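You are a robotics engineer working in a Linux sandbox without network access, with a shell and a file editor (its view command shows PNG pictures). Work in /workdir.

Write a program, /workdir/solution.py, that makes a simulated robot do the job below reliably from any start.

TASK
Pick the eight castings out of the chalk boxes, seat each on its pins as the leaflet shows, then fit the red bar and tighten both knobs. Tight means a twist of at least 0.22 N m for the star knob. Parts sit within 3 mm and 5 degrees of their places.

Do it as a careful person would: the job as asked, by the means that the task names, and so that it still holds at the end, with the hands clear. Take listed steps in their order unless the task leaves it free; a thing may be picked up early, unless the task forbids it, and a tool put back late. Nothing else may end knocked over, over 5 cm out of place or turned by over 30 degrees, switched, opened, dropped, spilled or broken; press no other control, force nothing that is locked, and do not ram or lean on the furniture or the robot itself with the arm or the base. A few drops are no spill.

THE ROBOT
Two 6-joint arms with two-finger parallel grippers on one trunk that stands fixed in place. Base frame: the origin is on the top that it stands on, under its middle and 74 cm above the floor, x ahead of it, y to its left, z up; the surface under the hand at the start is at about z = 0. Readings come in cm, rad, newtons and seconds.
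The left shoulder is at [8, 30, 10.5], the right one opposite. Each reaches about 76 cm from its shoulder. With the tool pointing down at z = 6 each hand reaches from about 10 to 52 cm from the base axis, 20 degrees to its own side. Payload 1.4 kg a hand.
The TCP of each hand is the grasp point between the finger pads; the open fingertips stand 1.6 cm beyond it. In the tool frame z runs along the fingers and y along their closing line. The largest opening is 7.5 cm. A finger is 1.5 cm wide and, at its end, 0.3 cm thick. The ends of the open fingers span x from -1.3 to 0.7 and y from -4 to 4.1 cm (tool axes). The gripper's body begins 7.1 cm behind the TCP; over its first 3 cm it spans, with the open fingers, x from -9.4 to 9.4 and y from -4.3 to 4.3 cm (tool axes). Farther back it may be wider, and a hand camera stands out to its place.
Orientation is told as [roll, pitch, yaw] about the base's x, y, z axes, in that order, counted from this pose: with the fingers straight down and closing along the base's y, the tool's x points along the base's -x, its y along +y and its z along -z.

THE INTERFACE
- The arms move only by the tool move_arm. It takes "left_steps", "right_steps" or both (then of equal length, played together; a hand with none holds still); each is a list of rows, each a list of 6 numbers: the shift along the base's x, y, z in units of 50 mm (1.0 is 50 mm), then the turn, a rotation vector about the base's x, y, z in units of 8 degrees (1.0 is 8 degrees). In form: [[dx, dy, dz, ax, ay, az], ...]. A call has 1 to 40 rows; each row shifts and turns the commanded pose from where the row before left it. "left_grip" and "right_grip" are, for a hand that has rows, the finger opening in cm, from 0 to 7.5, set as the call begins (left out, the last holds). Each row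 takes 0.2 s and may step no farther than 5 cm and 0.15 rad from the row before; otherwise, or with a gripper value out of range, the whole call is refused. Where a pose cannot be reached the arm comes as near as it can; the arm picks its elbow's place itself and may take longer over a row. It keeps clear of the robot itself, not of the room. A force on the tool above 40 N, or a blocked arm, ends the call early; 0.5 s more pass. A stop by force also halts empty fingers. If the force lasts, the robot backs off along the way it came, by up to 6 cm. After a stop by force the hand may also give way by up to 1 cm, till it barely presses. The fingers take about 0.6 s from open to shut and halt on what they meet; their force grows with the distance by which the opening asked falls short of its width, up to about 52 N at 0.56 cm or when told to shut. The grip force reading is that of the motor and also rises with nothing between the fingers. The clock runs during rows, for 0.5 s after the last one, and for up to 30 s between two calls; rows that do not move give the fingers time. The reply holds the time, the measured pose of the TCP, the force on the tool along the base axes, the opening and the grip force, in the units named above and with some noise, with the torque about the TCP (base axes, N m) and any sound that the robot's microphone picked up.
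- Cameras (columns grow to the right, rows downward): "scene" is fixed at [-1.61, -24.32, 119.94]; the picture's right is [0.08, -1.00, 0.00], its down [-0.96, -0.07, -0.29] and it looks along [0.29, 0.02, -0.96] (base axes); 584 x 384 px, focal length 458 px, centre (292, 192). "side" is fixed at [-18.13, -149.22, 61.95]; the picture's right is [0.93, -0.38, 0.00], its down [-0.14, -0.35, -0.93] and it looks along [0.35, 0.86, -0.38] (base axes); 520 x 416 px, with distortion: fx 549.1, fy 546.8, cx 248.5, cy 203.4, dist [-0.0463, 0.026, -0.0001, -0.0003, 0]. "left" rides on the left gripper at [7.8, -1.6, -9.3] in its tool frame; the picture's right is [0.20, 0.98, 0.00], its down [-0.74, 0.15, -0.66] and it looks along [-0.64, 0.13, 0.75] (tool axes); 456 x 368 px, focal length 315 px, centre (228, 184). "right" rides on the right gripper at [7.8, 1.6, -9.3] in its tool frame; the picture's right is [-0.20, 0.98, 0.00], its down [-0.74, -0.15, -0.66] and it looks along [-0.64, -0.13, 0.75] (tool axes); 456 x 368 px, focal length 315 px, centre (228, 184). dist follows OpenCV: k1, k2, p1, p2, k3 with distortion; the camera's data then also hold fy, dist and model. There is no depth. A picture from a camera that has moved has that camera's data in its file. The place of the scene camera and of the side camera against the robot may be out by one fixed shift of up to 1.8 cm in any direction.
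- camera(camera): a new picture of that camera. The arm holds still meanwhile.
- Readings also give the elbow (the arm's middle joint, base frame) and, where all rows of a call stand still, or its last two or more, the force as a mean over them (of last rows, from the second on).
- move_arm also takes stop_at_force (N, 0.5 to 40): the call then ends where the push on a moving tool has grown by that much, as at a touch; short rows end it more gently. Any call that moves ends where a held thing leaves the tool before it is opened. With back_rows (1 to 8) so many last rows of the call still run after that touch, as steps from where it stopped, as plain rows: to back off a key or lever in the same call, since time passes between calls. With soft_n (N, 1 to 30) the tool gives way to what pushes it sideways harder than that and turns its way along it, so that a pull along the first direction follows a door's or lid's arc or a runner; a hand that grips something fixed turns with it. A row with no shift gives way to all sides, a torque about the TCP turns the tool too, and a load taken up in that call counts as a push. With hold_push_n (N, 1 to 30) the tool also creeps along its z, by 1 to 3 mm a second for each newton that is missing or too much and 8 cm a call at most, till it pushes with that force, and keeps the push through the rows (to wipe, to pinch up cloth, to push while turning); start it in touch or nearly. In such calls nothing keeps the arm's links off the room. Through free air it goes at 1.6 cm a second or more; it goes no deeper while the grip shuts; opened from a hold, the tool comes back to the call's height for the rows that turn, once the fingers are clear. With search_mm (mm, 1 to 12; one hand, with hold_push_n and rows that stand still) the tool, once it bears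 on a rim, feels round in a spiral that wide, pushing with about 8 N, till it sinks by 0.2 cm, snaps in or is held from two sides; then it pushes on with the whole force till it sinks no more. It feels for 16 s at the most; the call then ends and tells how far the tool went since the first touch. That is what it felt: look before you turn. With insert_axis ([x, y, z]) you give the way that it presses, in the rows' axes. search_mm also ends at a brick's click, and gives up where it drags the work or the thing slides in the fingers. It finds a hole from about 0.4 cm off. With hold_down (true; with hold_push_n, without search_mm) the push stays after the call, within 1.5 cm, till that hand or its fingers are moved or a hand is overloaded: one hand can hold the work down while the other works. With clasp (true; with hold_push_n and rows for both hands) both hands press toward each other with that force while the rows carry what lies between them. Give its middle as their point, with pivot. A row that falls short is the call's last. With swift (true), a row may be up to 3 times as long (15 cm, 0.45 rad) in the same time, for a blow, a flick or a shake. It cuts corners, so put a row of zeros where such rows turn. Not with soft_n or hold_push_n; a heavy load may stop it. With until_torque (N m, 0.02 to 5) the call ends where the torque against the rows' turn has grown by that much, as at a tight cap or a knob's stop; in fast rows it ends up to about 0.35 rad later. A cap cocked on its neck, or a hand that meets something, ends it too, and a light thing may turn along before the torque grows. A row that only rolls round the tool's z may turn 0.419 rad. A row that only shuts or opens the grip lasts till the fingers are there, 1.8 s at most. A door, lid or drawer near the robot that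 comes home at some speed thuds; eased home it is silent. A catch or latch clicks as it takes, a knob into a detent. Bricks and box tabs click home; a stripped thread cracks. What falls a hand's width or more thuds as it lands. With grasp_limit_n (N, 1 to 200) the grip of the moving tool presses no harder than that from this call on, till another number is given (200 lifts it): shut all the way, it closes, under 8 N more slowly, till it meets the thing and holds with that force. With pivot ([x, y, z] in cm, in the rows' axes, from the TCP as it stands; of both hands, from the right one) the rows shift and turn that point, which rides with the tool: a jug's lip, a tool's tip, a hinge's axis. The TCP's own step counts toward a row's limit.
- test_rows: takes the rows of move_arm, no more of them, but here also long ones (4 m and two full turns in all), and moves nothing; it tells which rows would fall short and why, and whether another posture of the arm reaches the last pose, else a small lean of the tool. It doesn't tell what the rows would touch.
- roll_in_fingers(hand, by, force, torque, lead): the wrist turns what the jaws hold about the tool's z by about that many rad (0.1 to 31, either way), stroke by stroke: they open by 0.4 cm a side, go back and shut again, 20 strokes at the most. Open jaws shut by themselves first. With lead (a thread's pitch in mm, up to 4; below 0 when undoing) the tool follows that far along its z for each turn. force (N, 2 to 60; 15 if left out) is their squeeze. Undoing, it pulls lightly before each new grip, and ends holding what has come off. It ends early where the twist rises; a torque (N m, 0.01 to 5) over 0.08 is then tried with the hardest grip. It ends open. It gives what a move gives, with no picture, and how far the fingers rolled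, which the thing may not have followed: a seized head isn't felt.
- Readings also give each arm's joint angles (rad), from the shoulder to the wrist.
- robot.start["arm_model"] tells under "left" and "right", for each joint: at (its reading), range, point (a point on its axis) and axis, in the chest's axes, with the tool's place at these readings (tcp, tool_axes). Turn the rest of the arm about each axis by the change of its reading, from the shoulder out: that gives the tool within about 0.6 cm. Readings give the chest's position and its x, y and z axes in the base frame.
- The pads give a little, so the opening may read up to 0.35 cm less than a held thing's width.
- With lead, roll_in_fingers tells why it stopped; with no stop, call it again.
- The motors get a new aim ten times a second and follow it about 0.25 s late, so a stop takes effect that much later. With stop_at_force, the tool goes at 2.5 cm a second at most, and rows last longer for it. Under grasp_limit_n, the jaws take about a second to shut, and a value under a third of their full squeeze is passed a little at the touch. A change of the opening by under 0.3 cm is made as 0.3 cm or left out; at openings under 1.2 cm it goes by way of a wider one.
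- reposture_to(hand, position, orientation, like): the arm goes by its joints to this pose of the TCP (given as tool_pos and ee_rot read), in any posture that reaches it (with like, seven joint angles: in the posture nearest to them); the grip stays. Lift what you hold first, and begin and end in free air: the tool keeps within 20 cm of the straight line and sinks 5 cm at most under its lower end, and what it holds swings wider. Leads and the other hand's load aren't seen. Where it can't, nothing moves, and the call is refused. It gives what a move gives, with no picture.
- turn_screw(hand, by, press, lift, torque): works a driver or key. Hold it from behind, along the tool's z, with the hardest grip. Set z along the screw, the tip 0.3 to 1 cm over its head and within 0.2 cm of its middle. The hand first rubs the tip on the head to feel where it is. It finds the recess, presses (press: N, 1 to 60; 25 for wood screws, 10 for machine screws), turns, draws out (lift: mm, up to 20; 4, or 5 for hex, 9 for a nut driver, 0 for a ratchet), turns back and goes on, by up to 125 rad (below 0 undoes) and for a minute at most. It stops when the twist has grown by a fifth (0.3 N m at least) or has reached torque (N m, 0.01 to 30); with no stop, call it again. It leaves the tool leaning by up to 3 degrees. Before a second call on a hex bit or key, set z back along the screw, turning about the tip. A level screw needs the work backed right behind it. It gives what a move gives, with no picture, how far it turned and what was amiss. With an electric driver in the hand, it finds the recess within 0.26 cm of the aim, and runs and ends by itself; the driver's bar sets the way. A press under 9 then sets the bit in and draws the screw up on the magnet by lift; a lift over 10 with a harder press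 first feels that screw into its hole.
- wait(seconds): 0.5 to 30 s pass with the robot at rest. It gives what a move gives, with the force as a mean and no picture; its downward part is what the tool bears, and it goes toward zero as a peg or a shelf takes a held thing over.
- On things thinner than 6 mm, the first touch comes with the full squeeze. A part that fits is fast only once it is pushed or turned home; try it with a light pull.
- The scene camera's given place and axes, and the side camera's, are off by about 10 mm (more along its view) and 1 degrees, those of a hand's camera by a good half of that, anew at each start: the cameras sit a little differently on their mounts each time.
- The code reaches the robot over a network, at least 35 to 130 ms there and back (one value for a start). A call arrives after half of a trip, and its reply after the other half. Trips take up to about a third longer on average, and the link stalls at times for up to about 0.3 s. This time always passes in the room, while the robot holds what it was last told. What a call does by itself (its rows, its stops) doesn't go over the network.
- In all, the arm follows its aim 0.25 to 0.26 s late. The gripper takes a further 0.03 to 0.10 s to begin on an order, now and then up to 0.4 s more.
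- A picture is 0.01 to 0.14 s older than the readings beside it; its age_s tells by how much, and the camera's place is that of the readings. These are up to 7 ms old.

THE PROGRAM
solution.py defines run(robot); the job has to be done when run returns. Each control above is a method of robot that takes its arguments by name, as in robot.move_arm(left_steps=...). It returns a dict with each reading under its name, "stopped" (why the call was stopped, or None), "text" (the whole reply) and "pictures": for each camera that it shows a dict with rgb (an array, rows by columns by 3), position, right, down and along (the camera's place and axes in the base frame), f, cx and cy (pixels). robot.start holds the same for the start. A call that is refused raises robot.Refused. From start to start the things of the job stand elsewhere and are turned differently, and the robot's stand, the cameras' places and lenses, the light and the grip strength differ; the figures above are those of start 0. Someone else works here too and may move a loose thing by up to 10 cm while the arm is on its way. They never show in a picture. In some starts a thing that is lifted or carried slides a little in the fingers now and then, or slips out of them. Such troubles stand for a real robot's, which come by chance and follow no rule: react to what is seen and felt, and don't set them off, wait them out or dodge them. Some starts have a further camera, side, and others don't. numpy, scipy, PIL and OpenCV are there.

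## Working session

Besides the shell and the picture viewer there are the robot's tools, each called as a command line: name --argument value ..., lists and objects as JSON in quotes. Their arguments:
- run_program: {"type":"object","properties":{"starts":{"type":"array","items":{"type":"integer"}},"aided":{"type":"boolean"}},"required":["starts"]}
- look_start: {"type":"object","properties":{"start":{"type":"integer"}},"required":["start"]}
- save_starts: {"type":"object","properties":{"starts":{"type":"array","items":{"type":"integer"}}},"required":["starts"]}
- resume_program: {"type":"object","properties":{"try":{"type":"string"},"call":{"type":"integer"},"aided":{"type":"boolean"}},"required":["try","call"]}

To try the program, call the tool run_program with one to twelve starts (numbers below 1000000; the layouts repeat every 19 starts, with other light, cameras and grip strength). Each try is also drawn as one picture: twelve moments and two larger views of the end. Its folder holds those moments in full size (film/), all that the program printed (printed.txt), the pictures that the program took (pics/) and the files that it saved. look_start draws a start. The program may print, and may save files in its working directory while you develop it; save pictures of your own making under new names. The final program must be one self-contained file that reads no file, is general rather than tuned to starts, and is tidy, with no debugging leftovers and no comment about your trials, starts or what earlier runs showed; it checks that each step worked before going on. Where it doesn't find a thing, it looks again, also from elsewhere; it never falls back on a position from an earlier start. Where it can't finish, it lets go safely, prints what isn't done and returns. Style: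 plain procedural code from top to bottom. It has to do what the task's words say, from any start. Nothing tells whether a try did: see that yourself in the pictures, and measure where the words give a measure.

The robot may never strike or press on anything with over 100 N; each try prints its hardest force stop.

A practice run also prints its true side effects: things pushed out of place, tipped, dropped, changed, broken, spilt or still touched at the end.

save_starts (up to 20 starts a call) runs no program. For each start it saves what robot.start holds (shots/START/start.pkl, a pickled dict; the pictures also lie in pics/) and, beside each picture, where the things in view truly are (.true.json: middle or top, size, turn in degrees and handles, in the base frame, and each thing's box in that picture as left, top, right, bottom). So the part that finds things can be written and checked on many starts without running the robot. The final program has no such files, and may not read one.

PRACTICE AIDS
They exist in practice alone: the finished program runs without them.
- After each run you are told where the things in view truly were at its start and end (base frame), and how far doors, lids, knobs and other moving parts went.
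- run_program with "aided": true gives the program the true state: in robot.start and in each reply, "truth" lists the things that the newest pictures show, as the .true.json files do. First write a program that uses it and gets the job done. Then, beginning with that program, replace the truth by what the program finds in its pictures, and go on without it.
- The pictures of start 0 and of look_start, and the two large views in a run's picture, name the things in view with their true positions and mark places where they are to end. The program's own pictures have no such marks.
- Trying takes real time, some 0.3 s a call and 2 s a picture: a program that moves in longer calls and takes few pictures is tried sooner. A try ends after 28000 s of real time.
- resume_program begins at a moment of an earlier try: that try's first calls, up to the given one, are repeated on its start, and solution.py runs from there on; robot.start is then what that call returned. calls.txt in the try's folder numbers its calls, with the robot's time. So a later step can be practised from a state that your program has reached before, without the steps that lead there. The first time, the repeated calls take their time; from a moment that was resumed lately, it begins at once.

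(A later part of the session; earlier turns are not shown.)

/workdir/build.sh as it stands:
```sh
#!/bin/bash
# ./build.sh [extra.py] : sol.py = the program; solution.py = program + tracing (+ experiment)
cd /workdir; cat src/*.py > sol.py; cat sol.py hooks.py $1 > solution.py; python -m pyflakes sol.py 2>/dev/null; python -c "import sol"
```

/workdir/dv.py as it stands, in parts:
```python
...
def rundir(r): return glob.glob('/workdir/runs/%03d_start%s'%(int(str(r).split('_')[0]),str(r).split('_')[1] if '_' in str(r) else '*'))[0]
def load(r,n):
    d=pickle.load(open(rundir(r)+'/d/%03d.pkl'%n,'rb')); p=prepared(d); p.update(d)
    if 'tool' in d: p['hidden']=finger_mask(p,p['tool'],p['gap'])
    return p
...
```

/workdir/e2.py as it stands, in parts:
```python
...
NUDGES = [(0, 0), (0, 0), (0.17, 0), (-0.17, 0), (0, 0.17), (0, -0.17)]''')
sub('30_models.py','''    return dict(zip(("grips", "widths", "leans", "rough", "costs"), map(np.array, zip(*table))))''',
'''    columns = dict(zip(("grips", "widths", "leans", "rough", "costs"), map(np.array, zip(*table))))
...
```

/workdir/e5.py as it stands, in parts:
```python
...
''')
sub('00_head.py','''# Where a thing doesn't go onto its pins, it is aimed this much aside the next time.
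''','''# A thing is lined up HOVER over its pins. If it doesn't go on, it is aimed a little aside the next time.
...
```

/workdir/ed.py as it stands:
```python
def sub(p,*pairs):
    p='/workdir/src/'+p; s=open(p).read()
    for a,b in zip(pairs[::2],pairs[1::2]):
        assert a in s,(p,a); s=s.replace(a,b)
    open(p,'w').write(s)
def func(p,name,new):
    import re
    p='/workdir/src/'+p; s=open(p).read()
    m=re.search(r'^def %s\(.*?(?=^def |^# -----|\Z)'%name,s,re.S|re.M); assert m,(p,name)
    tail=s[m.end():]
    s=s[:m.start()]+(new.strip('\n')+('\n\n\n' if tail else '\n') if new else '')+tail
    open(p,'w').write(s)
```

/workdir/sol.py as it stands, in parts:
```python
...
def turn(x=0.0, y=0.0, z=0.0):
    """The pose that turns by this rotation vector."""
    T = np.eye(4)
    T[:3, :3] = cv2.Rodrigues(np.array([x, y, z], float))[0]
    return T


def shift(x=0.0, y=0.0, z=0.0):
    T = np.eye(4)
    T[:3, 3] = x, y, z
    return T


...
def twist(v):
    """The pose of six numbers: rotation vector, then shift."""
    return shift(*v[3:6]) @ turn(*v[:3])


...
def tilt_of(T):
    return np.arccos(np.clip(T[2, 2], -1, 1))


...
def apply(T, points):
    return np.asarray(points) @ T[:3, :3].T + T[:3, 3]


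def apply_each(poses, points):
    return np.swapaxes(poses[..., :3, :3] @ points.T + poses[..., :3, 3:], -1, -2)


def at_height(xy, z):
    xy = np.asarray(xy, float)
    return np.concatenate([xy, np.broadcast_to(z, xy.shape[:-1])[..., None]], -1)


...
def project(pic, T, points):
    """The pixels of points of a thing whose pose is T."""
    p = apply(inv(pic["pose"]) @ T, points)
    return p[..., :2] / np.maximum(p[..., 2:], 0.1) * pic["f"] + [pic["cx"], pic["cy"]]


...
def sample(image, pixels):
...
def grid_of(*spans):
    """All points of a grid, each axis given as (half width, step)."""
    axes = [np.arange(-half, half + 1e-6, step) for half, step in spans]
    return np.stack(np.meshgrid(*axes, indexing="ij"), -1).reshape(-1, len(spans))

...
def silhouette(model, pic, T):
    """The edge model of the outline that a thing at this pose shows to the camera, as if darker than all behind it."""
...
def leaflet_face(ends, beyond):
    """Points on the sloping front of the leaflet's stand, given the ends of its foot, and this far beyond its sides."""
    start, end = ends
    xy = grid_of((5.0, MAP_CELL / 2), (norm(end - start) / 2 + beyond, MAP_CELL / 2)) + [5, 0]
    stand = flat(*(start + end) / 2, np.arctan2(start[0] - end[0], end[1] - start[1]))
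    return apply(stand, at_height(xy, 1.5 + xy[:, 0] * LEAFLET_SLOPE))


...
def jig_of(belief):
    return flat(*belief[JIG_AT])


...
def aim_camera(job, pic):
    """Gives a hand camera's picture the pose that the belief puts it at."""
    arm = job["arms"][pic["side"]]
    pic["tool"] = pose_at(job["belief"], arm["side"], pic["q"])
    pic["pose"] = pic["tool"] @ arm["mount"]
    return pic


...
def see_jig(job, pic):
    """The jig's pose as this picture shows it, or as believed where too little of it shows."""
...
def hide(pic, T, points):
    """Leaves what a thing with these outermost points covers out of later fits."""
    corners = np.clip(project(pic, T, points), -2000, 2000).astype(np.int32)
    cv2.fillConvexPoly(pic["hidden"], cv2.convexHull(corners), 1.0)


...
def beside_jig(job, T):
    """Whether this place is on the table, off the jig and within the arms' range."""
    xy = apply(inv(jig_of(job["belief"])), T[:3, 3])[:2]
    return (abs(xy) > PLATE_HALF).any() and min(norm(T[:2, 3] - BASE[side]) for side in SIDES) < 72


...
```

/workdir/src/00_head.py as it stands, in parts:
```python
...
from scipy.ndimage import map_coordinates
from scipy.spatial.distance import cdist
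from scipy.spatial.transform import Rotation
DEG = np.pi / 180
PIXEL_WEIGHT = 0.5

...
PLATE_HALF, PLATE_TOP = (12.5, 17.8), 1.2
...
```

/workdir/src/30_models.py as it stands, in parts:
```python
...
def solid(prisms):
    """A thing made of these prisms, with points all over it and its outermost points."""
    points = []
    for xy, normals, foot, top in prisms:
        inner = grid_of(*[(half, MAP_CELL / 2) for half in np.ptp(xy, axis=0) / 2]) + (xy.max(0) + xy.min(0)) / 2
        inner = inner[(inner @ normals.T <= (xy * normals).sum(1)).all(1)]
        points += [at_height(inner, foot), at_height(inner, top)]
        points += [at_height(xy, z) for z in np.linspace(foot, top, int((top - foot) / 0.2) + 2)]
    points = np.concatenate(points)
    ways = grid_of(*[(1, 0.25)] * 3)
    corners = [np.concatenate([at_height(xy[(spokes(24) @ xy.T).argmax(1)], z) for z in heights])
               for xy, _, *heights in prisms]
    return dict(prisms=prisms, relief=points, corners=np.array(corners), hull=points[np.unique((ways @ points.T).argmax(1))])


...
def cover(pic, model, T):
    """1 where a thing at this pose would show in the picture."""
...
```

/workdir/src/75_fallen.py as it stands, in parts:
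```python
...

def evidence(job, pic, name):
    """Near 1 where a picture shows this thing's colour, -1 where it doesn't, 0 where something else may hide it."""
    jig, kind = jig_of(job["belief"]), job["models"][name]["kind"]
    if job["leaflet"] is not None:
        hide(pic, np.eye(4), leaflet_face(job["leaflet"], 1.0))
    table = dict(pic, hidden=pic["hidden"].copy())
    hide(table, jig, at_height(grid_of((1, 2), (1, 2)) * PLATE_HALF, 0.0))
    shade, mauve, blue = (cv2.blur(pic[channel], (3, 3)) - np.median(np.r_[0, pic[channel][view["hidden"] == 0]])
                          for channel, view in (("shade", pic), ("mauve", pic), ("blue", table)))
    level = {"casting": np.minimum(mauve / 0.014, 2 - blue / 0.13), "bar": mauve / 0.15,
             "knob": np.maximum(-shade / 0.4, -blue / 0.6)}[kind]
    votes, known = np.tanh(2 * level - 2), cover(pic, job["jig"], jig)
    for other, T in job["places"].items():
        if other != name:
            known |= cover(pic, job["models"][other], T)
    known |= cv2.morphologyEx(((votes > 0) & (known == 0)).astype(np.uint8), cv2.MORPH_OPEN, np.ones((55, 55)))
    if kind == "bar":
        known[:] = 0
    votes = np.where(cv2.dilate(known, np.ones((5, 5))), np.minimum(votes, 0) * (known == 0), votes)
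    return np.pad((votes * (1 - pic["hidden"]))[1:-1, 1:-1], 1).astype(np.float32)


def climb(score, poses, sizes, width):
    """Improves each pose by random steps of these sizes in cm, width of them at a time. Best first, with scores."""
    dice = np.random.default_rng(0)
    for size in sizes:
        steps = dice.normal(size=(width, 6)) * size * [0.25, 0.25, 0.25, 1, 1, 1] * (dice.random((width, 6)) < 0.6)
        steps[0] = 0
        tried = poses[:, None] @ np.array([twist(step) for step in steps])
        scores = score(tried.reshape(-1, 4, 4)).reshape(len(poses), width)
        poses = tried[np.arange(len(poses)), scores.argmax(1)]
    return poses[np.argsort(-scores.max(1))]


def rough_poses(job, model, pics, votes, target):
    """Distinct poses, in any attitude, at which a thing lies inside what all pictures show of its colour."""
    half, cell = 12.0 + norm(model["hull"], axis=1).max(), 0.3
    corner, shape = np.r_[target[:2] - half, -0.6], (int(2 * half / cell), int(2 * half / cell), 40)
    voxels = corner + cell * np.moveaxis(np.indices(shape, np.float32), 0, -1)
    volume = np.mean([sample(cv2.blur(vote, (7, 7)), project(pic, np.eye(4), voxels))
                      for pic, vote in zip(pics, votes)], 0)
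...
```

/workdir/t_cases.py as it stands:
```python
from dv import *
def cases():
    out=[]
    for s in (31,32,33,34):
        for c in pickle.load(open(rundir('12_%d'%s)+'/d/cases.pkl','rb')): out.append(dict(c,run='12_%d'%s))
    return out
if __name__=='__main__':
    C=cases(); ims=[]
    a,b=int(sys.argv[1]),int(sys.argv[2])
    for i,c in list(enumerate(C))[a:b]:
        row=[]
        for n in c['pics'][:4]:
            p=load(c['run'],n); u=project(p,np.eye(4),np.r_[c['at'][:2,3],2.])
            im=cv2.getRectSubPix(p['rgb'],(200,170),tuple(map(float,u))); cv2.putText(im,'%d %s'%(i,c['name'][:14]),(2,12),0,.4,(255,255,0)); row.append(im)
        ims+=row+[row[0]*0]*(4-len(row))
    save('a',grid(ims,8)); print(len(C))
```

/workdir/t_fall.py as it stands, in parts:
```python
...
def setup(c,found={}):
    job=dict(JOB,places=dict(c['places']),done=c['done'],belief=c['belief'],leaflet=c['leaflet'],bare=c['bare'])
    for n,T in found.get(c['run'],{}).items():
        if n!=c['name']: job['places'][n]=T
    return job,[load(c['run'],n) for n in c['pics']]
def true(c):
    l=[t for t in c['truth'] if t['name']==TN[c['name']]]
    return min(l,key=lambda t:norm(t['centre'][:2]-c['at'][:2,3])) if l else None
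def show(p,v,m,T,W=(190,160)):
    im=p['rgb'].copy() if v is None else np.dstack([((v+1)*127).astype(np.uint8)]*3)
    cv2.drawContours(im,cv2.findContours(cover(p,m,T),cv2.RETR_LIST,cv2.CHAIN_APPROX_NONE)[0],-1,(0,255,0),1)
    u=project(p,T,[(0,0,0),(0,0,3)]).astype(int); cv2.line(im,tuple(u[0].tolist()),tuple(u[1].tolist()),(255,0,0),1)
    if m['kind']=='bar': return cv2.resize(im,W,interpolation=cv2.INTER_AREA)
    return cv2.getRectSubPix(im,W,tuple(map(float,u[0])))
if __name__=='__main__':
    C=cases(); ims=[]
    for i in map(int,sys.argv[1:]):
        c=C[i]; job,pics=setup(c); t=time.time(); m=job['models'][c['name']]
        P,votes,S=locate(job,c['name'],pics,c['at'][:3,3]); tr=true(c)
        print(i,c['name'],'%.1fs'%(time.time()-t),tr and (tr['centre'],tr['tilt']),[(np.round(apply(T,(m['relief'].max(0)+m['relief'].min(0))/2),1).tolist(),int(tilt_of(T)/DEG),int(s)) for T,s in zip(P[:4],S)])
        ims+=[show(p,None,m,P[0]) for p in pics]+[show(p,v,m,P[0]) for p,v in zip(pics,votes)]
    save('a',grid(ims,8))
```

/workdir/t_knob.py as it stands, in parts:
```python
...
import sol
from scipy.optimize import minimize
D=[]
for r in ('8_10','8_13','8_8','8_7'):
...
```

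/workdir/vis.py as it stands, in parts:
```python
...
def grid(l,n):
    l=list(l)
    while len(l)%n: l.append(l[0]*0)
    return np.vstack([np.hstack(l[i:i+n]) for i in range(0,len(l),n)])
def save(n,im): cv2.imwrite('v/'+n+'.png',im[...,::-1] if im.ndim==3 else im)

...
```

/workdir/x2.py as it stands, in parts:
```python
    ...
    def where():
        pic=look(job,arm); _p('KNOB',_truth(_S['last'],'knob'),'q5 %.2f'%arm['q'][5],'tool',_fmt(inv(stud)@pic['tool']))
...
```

View /workdir/v/a.png

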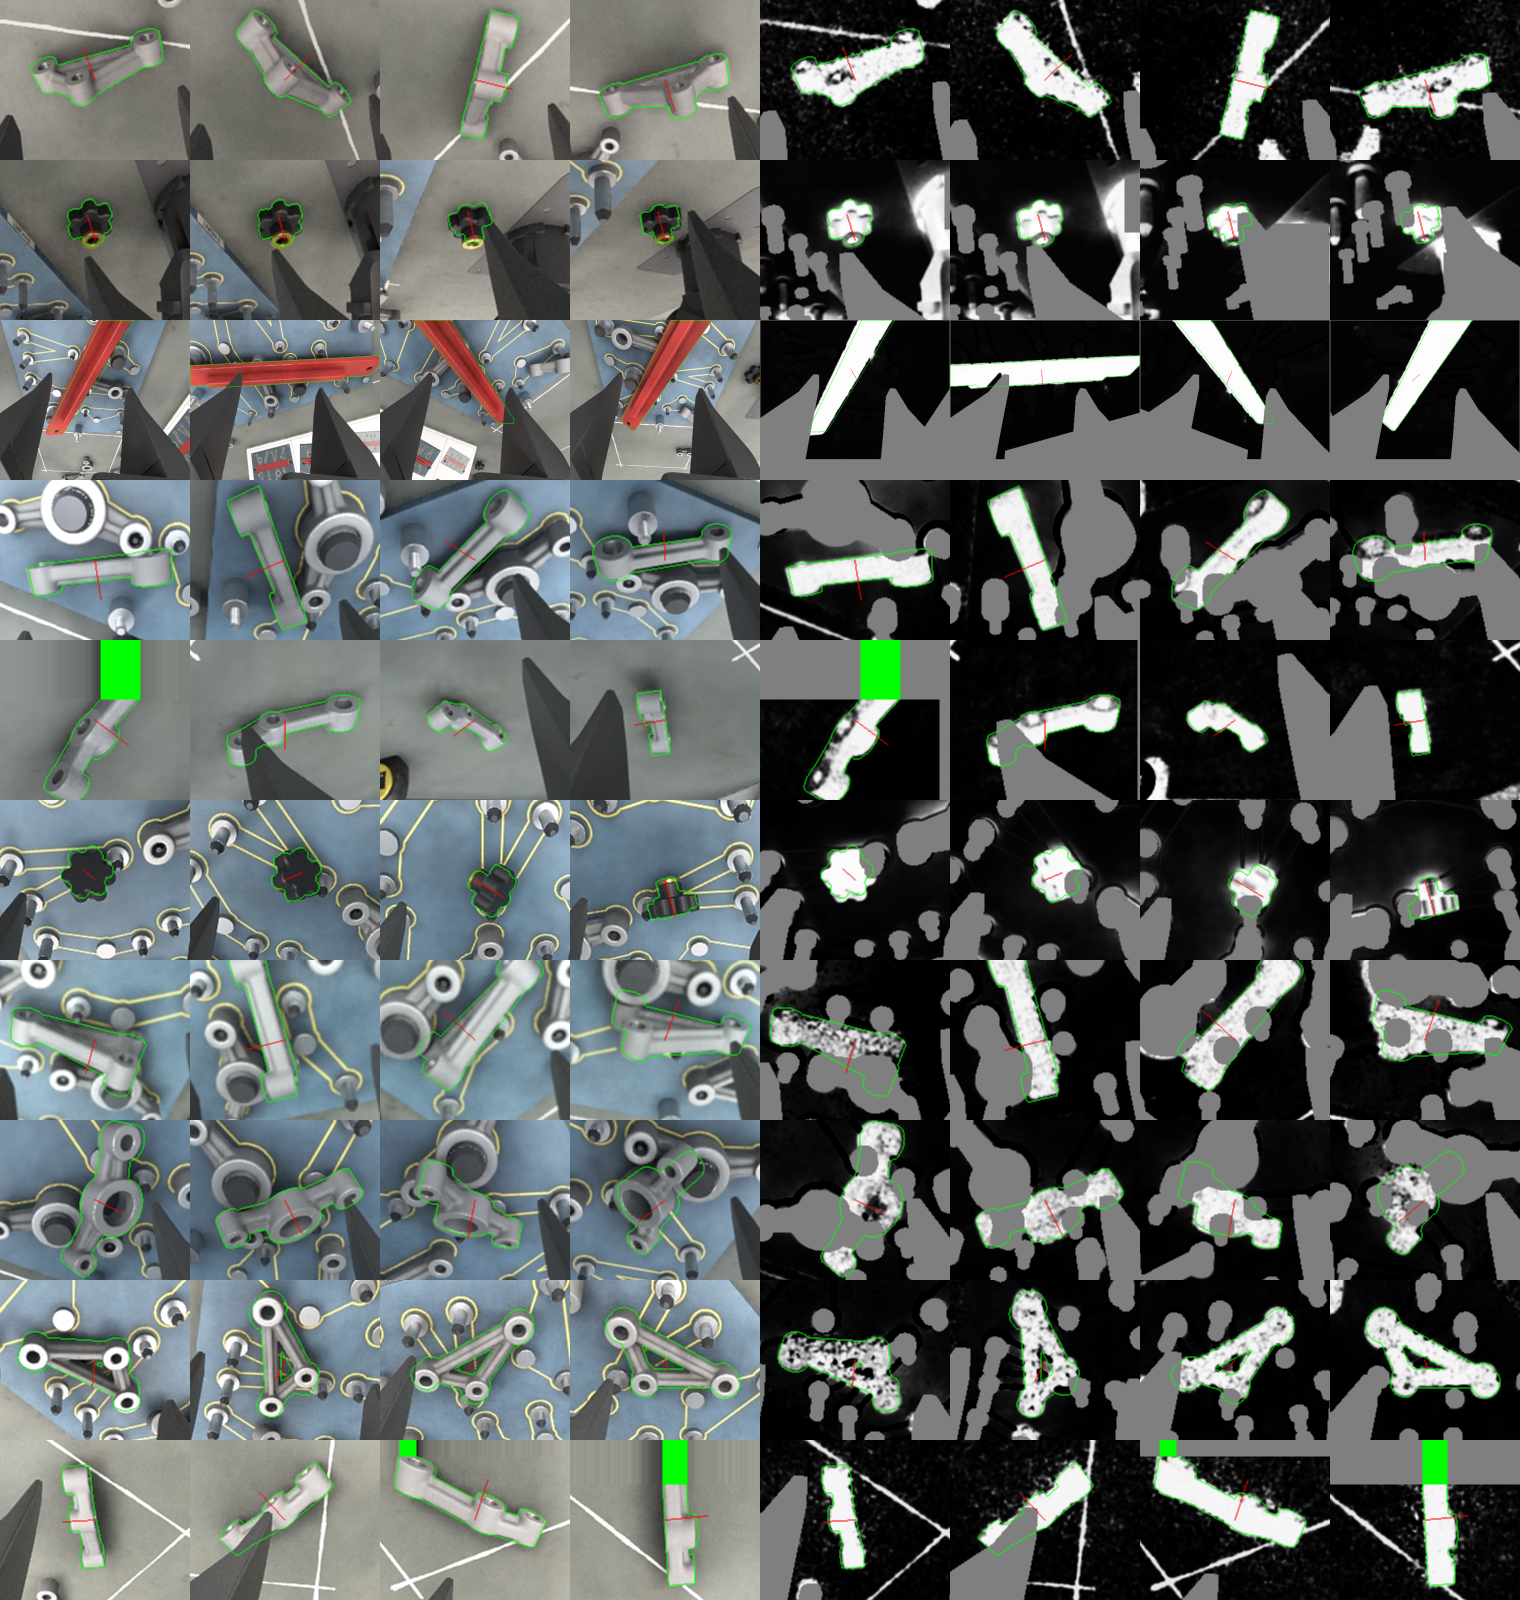

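```bash
cd /workdir && python - <<'E'
from ed import *
s=open('src/75_fallen.py').read()
s=s[:s.index('def evidence')]+'''def evidence(job, pic, name):
    """Adds to a picture where it shows this thing's colour (1), or not (-1), or may hide it (0); also brass and edges."""
    jig, kind = jig_of(job["belief"]), job["models"][name]["kind"]
    if job["leaflet"] is not None:
        hide(pic, np.eye(4), leaflet_face(job["leaflet"], 1.0))
    table = dict(pic, hidden=pic["hidden"].copy())
    hide(table, jig, at_height(grid_of((1, 2), (1, 2)) * PLATE_HALF, 0.0))
    shade, mauve, blue = (cv2.blur(pic[channel], (3, 3)) - np.median(np.r_[0, pic[channel][view["hidden"] == 0]])
                          for channel, view in (("shade", pic), ("mauve", pic), ("blue", table)))
    level = {"casting": np.minimum(mauve / 0.014, 2 - blue / 0.13), "bar": mauve / 0.17,
             "knob": np.maximum(-shade / 0.45, -blue / 0.6)}[kind]
    votes, known = np.tanh(2 * level - 2), np.zeros(level.shape, np.uint8)
    if kind != "bar":
        known = cover(pic, job["jig"], jig)
        for other in job["places"].keys() - {name}:
            known |= cover(pic, job["models"][other], job["places"][other])
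        known |= cv2.morphologyEx((votes > 0) & ~known, cv2.MORPH_OPEN, np.ones((55, 55)))
    votes = np.where(cv2.dilate(known, np.ones((5, 5))), np.minimum(votes, 0) * (known == 0), votes)
    maps = dict(votes=votes, brass=(blue < -0.6) & (shade < 0.3) & (mauve < 0.1),
                edges=np.tanh(np.hypot(*np.gradient(pic["shade"])) / 0.06))
    return dict(pic, **{key: np.pad((image * (1 - pic["hidden"]))[1:-1, 1:-1], 1).astype(np.float32)
                        for key, image in maps.items()})


def agreement(job, model, pics, T):
    """How many pixels of these pictures speak for a thing at this pose, less for one that doesn't rest on the table."""
    low = apply(T, model["hull"])[:, 2].min()
    total = -300 * (abs(low) if beside_jig(job, T) else max(PLATE_TOP - low, 0)) ** 2
    for pic in pics:
        mask = cover(pic, model, T)
        total += pic["votes"][mask > 0].sum() + EDGE_W * pic["edges"][mask > cv2.erode(mask, None)].sum()
        if model["kind"] == "knob":
            total += 3 * pic["brass"][cover(pic, dict(corners=model["corners"][-1:] * [1, 1, 0.3]), T) > 0].sum()
    return total


def stir(model, step):
    """The small change of a thing's pose that moves its points by about these six lengths."""
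    middle = shift(z=model["hull"][:, 2].max() / 2)
    return middle @ twist(step / np.r_[np.sqrt(model["spread"].sum() - model["spread"]), 1, 1, 1]) @ inv(middle)


def climb(model, score, poses, sizes, width):
    """Improves each pose by random steps of these sizes, width of them at a time. Best first."""
    dice = np.random.default_rng(0)
    for size in sizes:
        steps = size * dice.normal(size=(width, 6)) * (dice.random((width, 6)) < 0.6) * (np.arange(width) > 0)[:, None]
        tried = poses[:, None] @ np.array([stir(model, step) for step in steps])
        scores = np.reshape(score(tried.reshape(-1, 4, 4)), (len(poses), width))
        poses = tried[np.arange(len(poses)), scores.argmax(1)]
    return poses[np.argsort(-scores.max(1))]


def rough_poses(model, pics, target):
    """Poses in any attitude at which a thing lies within what all pictures show of its colour."""
    half, cell = 12.0 + norm(model["hull"], axis=1).max(), 0.3
    corner, shape = np.r_[target[:2] - half, -0.6], (int(2 * half / cell), int(2 * half / cell), 40)
    voxels = corner + cell * np.moveaxis(np.indices(shape, np.float32), 0, -1)
    volume = np.mean([sample(cv2.blur(pic["votes"], (7, 7)), project(pic, np.eye(4), voxels)) for pic in pics], 0)
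    volume = np.pad(volume[1:-1, 1:-1, 1:-1], 1, constant_values=-1)
    dice = np.random.default_rng(0)
    points = dice.choice(model["relief"], 80)

    def score(poses):
        cells = np.clip(np.rint((apply_each(poses, points) - corner) / cell).astype(int), 0, np.subtract(shape, 1))
        return volume[cells[..., 0], cells[..., 1], cells[..., 2]].mean(1)

    weights = np.maximum(volume.ravel(), 0.0).astype(float) ** 4 + 1e-9
    poses = np.tile(np.eye(4), (30000, 1, 1))
    poses[:, :3, :3] = Rotation.from_quat(dice.normal(size=(len(poses), 4))).as_matrix()
    poses[:, :3, 3] = (dice.choice(voxels.reshape(-1, 3), len(poses), p=weights / weights.sum())
                       - np.einsum("nij,nj->ni", poses[:, :3, :3], dice.choice(points, len(poses))))
    return climb(model, score, poses[np.argsort(-score(poses))[:300]], np.geomspace(1.0, 0.15, 20), 30)


def refine(job, model, pics, T):
    """The pose near T that agrees best with these pictures."""
    result = minimize(lambda step: -agreement(job, model, pics, T @ stir(model, step)), np.zeros(6), method="Nelder-Mead",
                      options=dict(initial_simplex=0.35 * np.eye(7, 6) - 0.05, maxfev=250, xatol=0.02, fatol=5))
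    return T @ stir(model, result.x)


def locate(job, model, pics, target):
    """The pose of a thing near this point, however it lies, or None."""
    def score(poses):
        return [agreement(job, model, pics, T) for T in poses]

    def distinct(poses, count):
        kept = []
        for T in poses:
            if len(kept) < count and all(norm((T - U)[:3] * [2, 2, 3, 1]) > 1.5 for U in kept):
                kept.append(T)
        return np.array(kept)

    poses = climb(model, score, rough_poses(model, pics, target), [0], 1)
    poses = climb(model, score, distinct(poses, 16), [0.5, 0.4, 0.3, 0.3, 0.2, 0.2], 16)
    poses = climb(model, score, np.array([refine(job, model, pics, T) for T in distinct(poses, 5)]), [0], 1)
    poses[0] = refine(job, model, pics, poses[0])
    return poses, score(poses)
'''
open('src/75_fallen.py','w').write(s)
sub('00_head.py',"from scipy.spatial.distance","from scipy.optimize import minimize\nfrom scipy.spatial.distance","PIXEL_WEIGHT = 0.5","PIXEL_WEIGHT, EDGE_W = 0.5, 2.0")
sub('30_models.py',"corners=np.array(corners), hull=","corners=np.array(corners), spread=points.var(0),\n                hull=")
s=open('t_fall.py').read()
s=s[:s.index("if __name__")]+'''if __name__=='__main__':
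    import sol
    sol.EDGE_W=float(os.environ.get('EW',2))
    C=cases(); ims=[]; found={}
    want=list(map(int,sys.argv[1:])) or range(len(C))
    try: found=pickle.load(open('found.pkl','rb'))
    except FileNotFoundError: pass
    for i in want:
        c=C[i]; job,pics=setup(c,{c['run']:{C[j]['name']:T for j,T in found.items() if j<i and C[j]['run']==c['run']}}); t=time.time(); m=job['models'][c['name']]
        pics=[evidence(job,p,c['name']) for p in pics]
        P,S=locate(job,m,pics,c['at'][:3,3]); tr=true(c); T=P[0]
        mk=[cover(p,m,T) for p in pics]; ins=np.concatenate([p['votes'][k>0] for p,k in zip(pics,mk)]); out=np.concatenate([p['votes'][cv2.dilate(k,np.ones((13,13)))>cv2.dilate(k,np.ones((5,5)))] for p,k in zip(pics,mk)])
        print(i,c['name'][:12],'%.0fs'%(time.time()-t),tr and (tr['centre'],tr['tilt']),np.round(apply(T,(m['relief'].max(0)+m['relief'].min(0))/2),1),'in %.2f/%.2f out %.2f'%(ins.mean(),abs(ins).mean(),np.maximum(out,0).mean()),[(int(tilt_of(T)/DEG),int(s)) for T,s in zip(P[:5],S)],flush=True)
        if len(sys.argv)==1 and i!=3: found[i]=T
        ims+=[show(p,None,m,P[0]) for p in pics]+([show(p,p['votes'],m,P[0]) for p in pics] if len(want)<=10 else [])
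    pickle.dump(found,open('found.pkl','wb'))
    save('a',grid(ims,8))
'''
open('t_fall.py','w').write(s)
E
./build.sh; python t_fall.py
```

```text
0 far hub carr 5s ([35.4, -13.8, 1.0], 0) [ 34.7 -12.8   1. ] in 0.52/0.78 out 0.01 [(4, 13043), (5, 13020), (7, 12999), (174, 12168), (144, 11064)]
1 far caliper  5s ([30.5, -24.5, 2.5], 90) [ 30.3 -23.6   2.5] in 0.67/0.80 out 0.01 [(86, 14140), (93, 10686), (88, 9468), (101, 9206), (142, 8664)]
2 near steerin 4s ([19.6, 58.6, 1.0], 0) [19.5 58.6  0.3] in 0.53/0.73 out 0.04 [(0, 8381), (0, 8380), (171, 7297), (150, 7148), (117, 6804)]
3 near hub car 4s ([33.2, -57.1, -73.0], 180) [ 42.5 -56.2   4.4] in 0.20/0.33 out 0.14 [(79, 2086), (78, 2084), (82, 2056), (96, 2032), (99, 2006)]
4 right knob 6s ([14.1, 27.2, 1.4], 180) [14.9 28.6  2.4] in 0.56/0.64 out 0.05 [(96, 4566), (94, 4561), (166, 4518), (167, 4497), (164, 4391)]
5 red bar 5s ([33.6, 26.8, 4.7], 25) [33.8 27.   3.5] in 0.85/0.94 out 0.07 [(14, 69637), (166, 68846), (14, 68735), (23, 68731), (167, 68578)]
6 near steerin 5s ([29.8, 49.3, 1.0], 0) [32.3 48.   0.7] in 0.67/0.81 out 0.00 [(4, 11562), (2, 11557), (41, 9970), (169, 9831), (94, 9339)]
7 drop link 5s ([29.1, 1.5, 2.5], 90) [29.8  0.2  2.3] in 0.54/0.67 out 0.00 [(79, 11909), (171, 11565), (5, 11507), (7, 11466), (7, 11380)]
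8 far steering 5s ([57.2, -31.9, 2.0], 90) [ 56.1 -34.5   1.7] in 0.51/0.69 out 0.00 [(83, 7585), (35, 6458), (142, 6328), (142, 6303), (91, 5816)]
9 far caliper  6s ([22.6, -37.0, 1.0], 0) [ 21.2 -38.    0.7] in 0.69/0.77 out 0.01 [(4, 15469), (0, 15344), (6, 15014), (179, 11713), (179, 10913)]
10 near caliper 5s ([-0.7, 48.8, 1.0], 0) [ 1.9 48.4  1.2] in 0.56/0.65 out 0.00 [(4, 7652), (5, 7611), (178, 6058), (164, 5575), (50, 5272)]
11 left knob 6s ([28.2, 17.8, 2.7], 56) [29.7 16.7  2.3] in 0.54/0.62 out 0.03 [(51, 5032), (51, 5026), (48, 5007), (52, 5006), (51, 5000)]
12 right knob 6s ([17.0, 39.9, 1.4], 0) [ 8.2 37.7  2.2] in 0.84/0.86 out 0.48 [(89, 3841), (81, 3796), (79, 3791), (62, 3778), (72, 3756)]
13 red bar 6s ([37.2, 55.6, 1.2], 0) [39.9 53.9  1.1] in 0.85/0.86 out 0.00 [(2, 72900), (1, 72323), (1, 72308), (2, 70653), (3, 69529)]
14 far caliper  5s ([48.8, 18.8, 1.0], 0) [49.  17.9  0.3] in 0.74/0.81 out 0.03 [(0, 14215), (0, 14118), (62, 10241), (178, 10024), (88, 9834)]
15 wishbone 4s ([33.7, -17.5, 3.1], 90) [ 33.3 -18.2   3.2] in 0.37/0.53 out 0.00 [(92, 10955), (86, 9725), (170, 8450), (84, 7735), (72, 7490)]
16 drop link 4s ([43.8, 34.2, 1.0], 0) [43.6 33.4  0.3] in 0.69/0.80 out 0.00 [(0, 12024), (177, 10989), (79, 10429), (45, 10270), (0, 9875)]
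17 near hub car 4s ([26.9, 40.2, 1.0], 0) [26.8 39.6  0.5] in 0.63/0.79 out 0.00 [(0, 13973), (3, 13938), (175, 12846), (179, 12764), (68, 11042)]
18 left knob 5s ([21.8, -0.2, 1.4], 0) [21.8 -0.1  1.6] in 0.42/0.57 out 0.02 [(169, 3640), (168, 3650), (166, 3641), (169, 3636), (172, 3632)]
19 right knob 5s ([33.9, -24.6, 2.6], 180) [ 33.1 -25.    2.2] in 0.38/0.54 out 0.02 [(178, 6883), (178, 6883), (176, 6882), (177, 6877), (50, 4425)]
20 red bar 5s ([38.4, -23.8, 5.6], 28) [ 37.5 -24.5   5.3] in 0.81/0.82 out 0.00 [(27, 70533), (26, 69951), (26, 69475), (28, 68747), (163, 66866)]
21 far steering 5s ([22.4, -41.8, 1.0], 0) [ 23.6 -41.7   1. ] in 0.68/0.76 out 0.00 [(2, 12592), (66, 7043), (72, 6533), (57, 6464), (92, 6366)]
22 far hub carr 5s ([28.2, -11.8, 3.7], 31) [ 28.6 -11.4   3.8] in 0.30/0.39 out 0.00 [(30, 9207), (34, 9185), (34, 9131), (147, 8882), (34, 7950)]
23 wishbone 6s ([40.0, -35.1, 1.0], 0) [ 40.9 -34.3   1. ] in 0.68/0.81 out 0.01 [(0, 16124), (1, 16125), (176, 15722), (174, 15690), (179, 15675)]
24 far caliper  6s ([26.9, 0.7, 2.2], 0) [26.9  1.   2.2] in 0.44/0.66 out 0.00 [(2, 12412), (4, 12297), (162, 8259), (142, 8013), (177, 7923)]
25 near steerin 6s ([36.6, 38.3, 1.1], 90) [35.2 39.   0.6] in 0.74/0.79 out 0.02 [(90, 12702), (88, 12643), (90, 10629), (126, 10243), (171, 10221)]
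26 near caliper 6s ([32.1, 38.1, 1.0], 180) [30.8 38.8  0.6] in 0.60/0.64 out 0.01 [(178, 12255), (178, 12258), (179, 12168), (12, 8435), (9, 8414)]
27 left knob 6s ([34.7, -5.8, 2.6], 180) [34.7 -5.2  2.5] in 0.52/0.62 out 0.02 [(175, 5545), (175, 5546), (176, 5545), (174, 5540), (175, 5520)]
28 red bar 5s ([23.1, -51.5, 1.2], 0) [ 24.6 -51.1   1.2] in 0.84/0.86 out 0.00 [(2, 61144), (3, 60613), (169, 60309), (4, 59639), (3, 59492)]
```

```bash
cd /workdir && python - <<'E'
from ed import *
sub('75_fallen.py',"""            total += 3 * pic["brass"][cover(pic, dict(corners=model["corners"][-1:] * [1, 1, 0.3]), T) > 0].sum()
""","""            insert = cover(pic, dict(corners=model["corners"][-1:] * [1, 1, 0.3]), T) > pic["hidden"]
            total += (3 * pic["brass"][insert] - ((pic["pose"] - T)[:3, 3] @ T[:3, 2] < 0)).sum()
""")
E
./build.sh; python t_fall.py 4 11 18 19 27; cat > t_f2.py <<'E'
from t_fall import *
C=cases(); c=C[5]; job,pics=setup(c); m=job['models'][c['name']]; pics=[evidence(job,p,c['name']) for p in pics]
P,S=locate(job,m,pics,c['at'][:3,3]); T=P[0]; print(T,[p['pose'][:3,3] for p in pics],true(c))
U=refine(job,m,pics,shift(z=1.2)@T); print(U,agreement(job,m,pics,T),agreement(job,m,pics,U))
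ims=[]
for p in pics:
    im=cv2.resize(p['rgb'],None,fx=1.6,fy=1.6)
    for X,col in((T,(0,255,0)),(U,(0,255,255))):
        for u in project(p,X,silhouette(m,p,X)[::3,0]): cv2.circle(im,tuple((u*1.6).astype(int).tolist()),1,col,-1)
    ims.append(im)
save('a',grid(ims,2))
E
python t_f2.py
```

```text
4 right knob 8s ([14.1, 27.2, 1.4], 180) [14.8 28.5  2.5] in 0.56/0.64 out 0.04 [(94, 4573), (94, 4576), (94, 4548), (84, 4366), (28, 4319)]
11 left knob 7s ([28.2, 17.8, 2.7], 56) [29.7 16.7  2.3] in 0.54/0.62 out 0.03 [(52, 5035), (52, 5034), (50, 5017), (48, 5007), (51, 5000)]
18 left knob 7s ([21.8, -0.2, 1.4], 0) [21.7 -0.2  0.6] in 0.39/0.55 out 0.04 [(4, 3447), (45, 3442), (43, 3435), (48, 3425), (38, 3403)]
19 right knob 7s ([33.9, -24.6, 2.6], 180) [ 33.1 -24.7   1.6] in 0.37/0.54 out 0.08 [(54, 4453), (51, 4447), (52, 4445), (40, 4385), (39, 4364)]
27 left knob 8s ([34.7, -5.8, 2.6], 180) [34.9 -5.3  2.3] in 0.48/0.63 out 0.05 [(77, 4399), (78, 4408), (71, 4362), (72, 4357), (57, 4265)]
[[ 0.41 -0.88  0.25 33.54]
 [ 0.91  0.42 -0.02 27.01]
 [-0.08  0.23  0.97  2.39]
 [ 0.    0.    0.    1.  ]] [array([33.3 , 38.44, 23.34]), array([23.21, 32.45, 23.38]), array([23.38, 20.58, 23.4 ]), array([33.63, 14.93, 23.2 ])] {'name': 'keeper bar', 'centre': [33.6, 26.8, 4.7], 'size': [34.4, 4.4, 2.4], 'yaw': -113.0, 'tilt': 25, 'foot_top_z': [1.5, 7.9]}
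[[ 0.41 -0.88  0.25 33.62]
 [ 0.91  0.42 -0.02 27.23]
 [-0.09  0.23  0.97  2.44]
 [ 0.    0.    0.    1.  ]] 69637.47640039473 69427.25252183464
```

View /workdir/v/a.png

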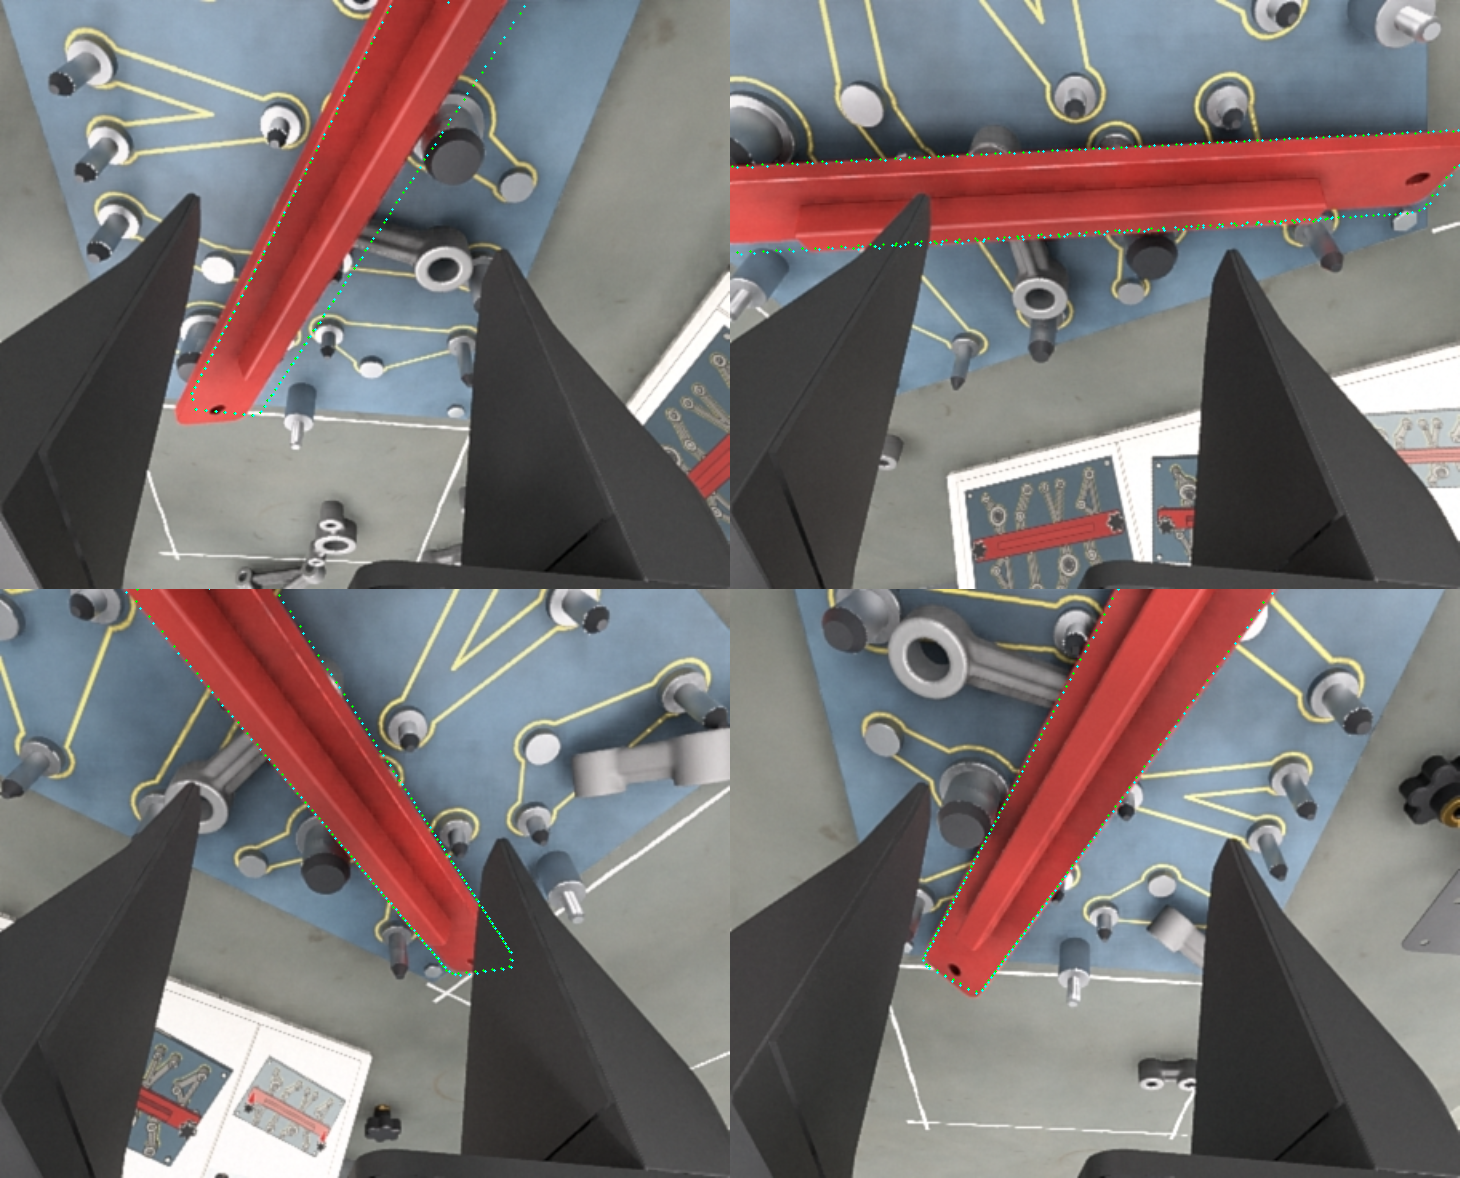

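```bash
cd /workdir && python - <<'E'
from ed import *
sub('75_fallen.py',"""    poses = climb(model, score, rough_poses(model, pics, target), [0], 1)
""","""    rolls = np.array([stir(model, np.zeros(6), k * np.pi / 3) for k in range(6)])
    poses = (distinct(rough_poses(model, pics, target), 80)[:, None] @ rolls).reshape(-1, 4, 4)
    poses = climb(model, score, poses, [0], 1)
""",
"def stir(model, step):","def stir(model, step, roll=0.0):",
"1, 1, 1]) @ inv(middle)","1, 1, 1]) @ turn(x=roll) @ inv(middle)",
"""    jig, kind = jig_of(job["belief"]), job["models"][name]["kind"]
    if job""","""    seen = see_jig(job, aim_camera(job, pic))
    jig, kind = jig_of(job["belief"]), job["models"][name]["kind"]
    pic["pose"] = jig @ inv(seen) @ pic["pose"]
    if job""")
s=open('t_fall.py').read()
s=s.replace("    return job,[load(c['run'],n) for n in c['pics']]","""    pics=[load(c['run'],n) for n in c['pics']]; ck=max((f for f in glob.glob(rundir(c['run'])+'/d/job_*.pkl')),key=lambda f:int(f.split('_')[-1][:-4])); sv=pickle.load(open(ck,'rb'))
    job['arms'],job['doubt']=sv['arms'],sv['doubt']
    return job,pics""")
open('t_fall.py','w').write(s)
E
./build.sh; python t_fall.py 4 5 7 11 12 15 18 19 20 22 23 24 27 28
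```

```text
4 right knob 7s ([14.1, 27.2, 1.4], 180) [14.9 28.6  2.4] in 0.56/0.64 out 0.05 [(96, 4566), (94, 4562), (93, 4538), (93, 4530), (37, 4344)]
5 red bar 6s ([33.6, 26.8, 4.7], 25) [33.3 26.8  4.2] in 0.92/0.94 out 0.00 [(24, 73782), (161, 71712), (161, 70639), (161, 70183), (162, 70057)]
7 drop link 4s ([29.1, 1.5, 2.5], 90) [29.9  0.4  2.5] in 0.54/0.66 out 0.00 [(84, 12225), (84, 12144), (170, 11687), (7, 11436), (7, 11263)]
11 left knob 7s ([28.2, 17.8, 2.7], 56) [29.5 16.7  2.6] in 0.58/0.64 out 0.01 [(51, 5586), (51, 5591), (49, 5554), (48, 5517), (42, 5320)]
12 right knob 7s ([17.0, 39.9, 1.4], 0) [ 8.3 38.6  1.6] in 0.86/0.87 out 0.46 [(37, 3946), (45, 3941), (92, 3926), (75, 3907), (74, 3887)]
15 wishbone 5s ([33.7, -17.5, 3.1], 90) [ 33.1 -18.3   3. ] in 0.39/0.52 out 0.00 [(90, 11407), (90, 11343), (86, 10005), (14, 8911), (172, 8640)]
18 left knob 6s ([21.8, -0.2, 1.4], 0) [21.5 -0.1  0.9] in 0.35/0.53 out 0.07 [(3, 3423), (37, 3440), (41, 3426), (45, 3418), (24, 3347)]
19 right knob 7s ([33.9, -24.6, 2.6], 180) [ 33.3 -24.9   1.3] in 0.38/0.55 out 0.03 [(41, 4570), (40, 4583), (50, 4511), (51, 4400), (52, 4389)]
20 red bar 6s ([38.4, -23.8, 5.6], 28) [ 36.4 -24.9   4.4] in 0.75/0.81 out 0.00 [(164, 68073), (163, 66763), (166, 66256), (163, 65812), (165, 65058)]
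22 far hub carr 5s ([28.2, -11.8, 3.7], 31) [ 28.5 -11.4   3.9] in 0.31/0.38 out 0.00 [(31, 9845), (149, 9103), (29, 8125), (137, 7883), (69, 7563)]
23 wishbone 5s ([40.0, -35.1, 1.0], 0) [ 40.9 -34.3   1. ] in 0.70/0.81 out 0.01 [(4, 16429), (4, 16428), (2, 16423), (174, 16046), (173, 16031)]
24 far caliper  5s ([26.9, 0.7, 2.2], 0) [26.9  0.9  2.3] in 0.43/0.65 out 0.00 [(2, 12506), (0, 12467), (4, 12170), (161, 8355), (144, 8041)]
27 left knob 7s ([34.7, -5.8, 2.6], 180) [34.9 -5.2  2.3] in 0.51/0.63 out 0.05 [(75, 4554), (80, 4575), (75, 4527), (54, 4294), (57, 4264)]
28 red bar 5s ([23.1, -51.5, 1.2], 0) [ 24.8 -51.1   1.1] in 0.84/0.86 out 0.00 [(1, 61098), (2, 61121), (5, 60029), (3, 59492), (5, 59411)]
```

```bash
cd /workdir && cat > t_f2.py <<'E'
from t_fall import *
C=cases(); found=pickle.load(open('found.pkl','rb')); ims=[]
for i in (19,27,20):
    c=C[i]; job,pics=setup(c,{c['run']:{C[j]['name']:T for j,T in found.items() if j<i and C[j]['run']==c['run']}}); m=job['models'][c['name']]; pics=[evidence(job,p,c['name']) for p in pics]
    T=found[i]; U=refine(job,m,pics,T); print(agreement(job,m,pics,T),agreement(job,m,pics,U),tilt_of(U)/DEG)
    R=rough_poses(m,pics,c['at'][:3,3]); print(np.sort([int(tilt_of(r)/DEG) for r in R])[::10], R[:,:3,3].std(0))
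    ims+=[show(p,p['votes'],m,U) for p in pics]+[show(p,p['brass'],m,U) for p in pics]
save('a',grid(ims,8))
E
python t_f2.py
```

```text
4897.875552329268 5235.818554383508 178.7302750945262
[ 45  53  56  59  62  63  64  65  66  67  68  70  71  73  75  79  82  91 103 107 111 114 115 119 120 122 126 129 135 144] [1.23 1.11 0.88]
4052.231580886647 4265.415046519892 175.12523997183155
[  4  36  42  49  55  65  69  74  77  81  84  86  90  97 108 118 122 124 126 128 129 131 133 135 138 141 142 144 148 159] [1.01 1.   1.05]
70152.12 71562.55 28.80135027376582
[ 37  50  51  53  54  56  57  58  59  60  62  63  66  69  75  80  82  84  89  92  94  99 105 110 115 117 119 121 128 136] [3.5  4.04 0.89]
```

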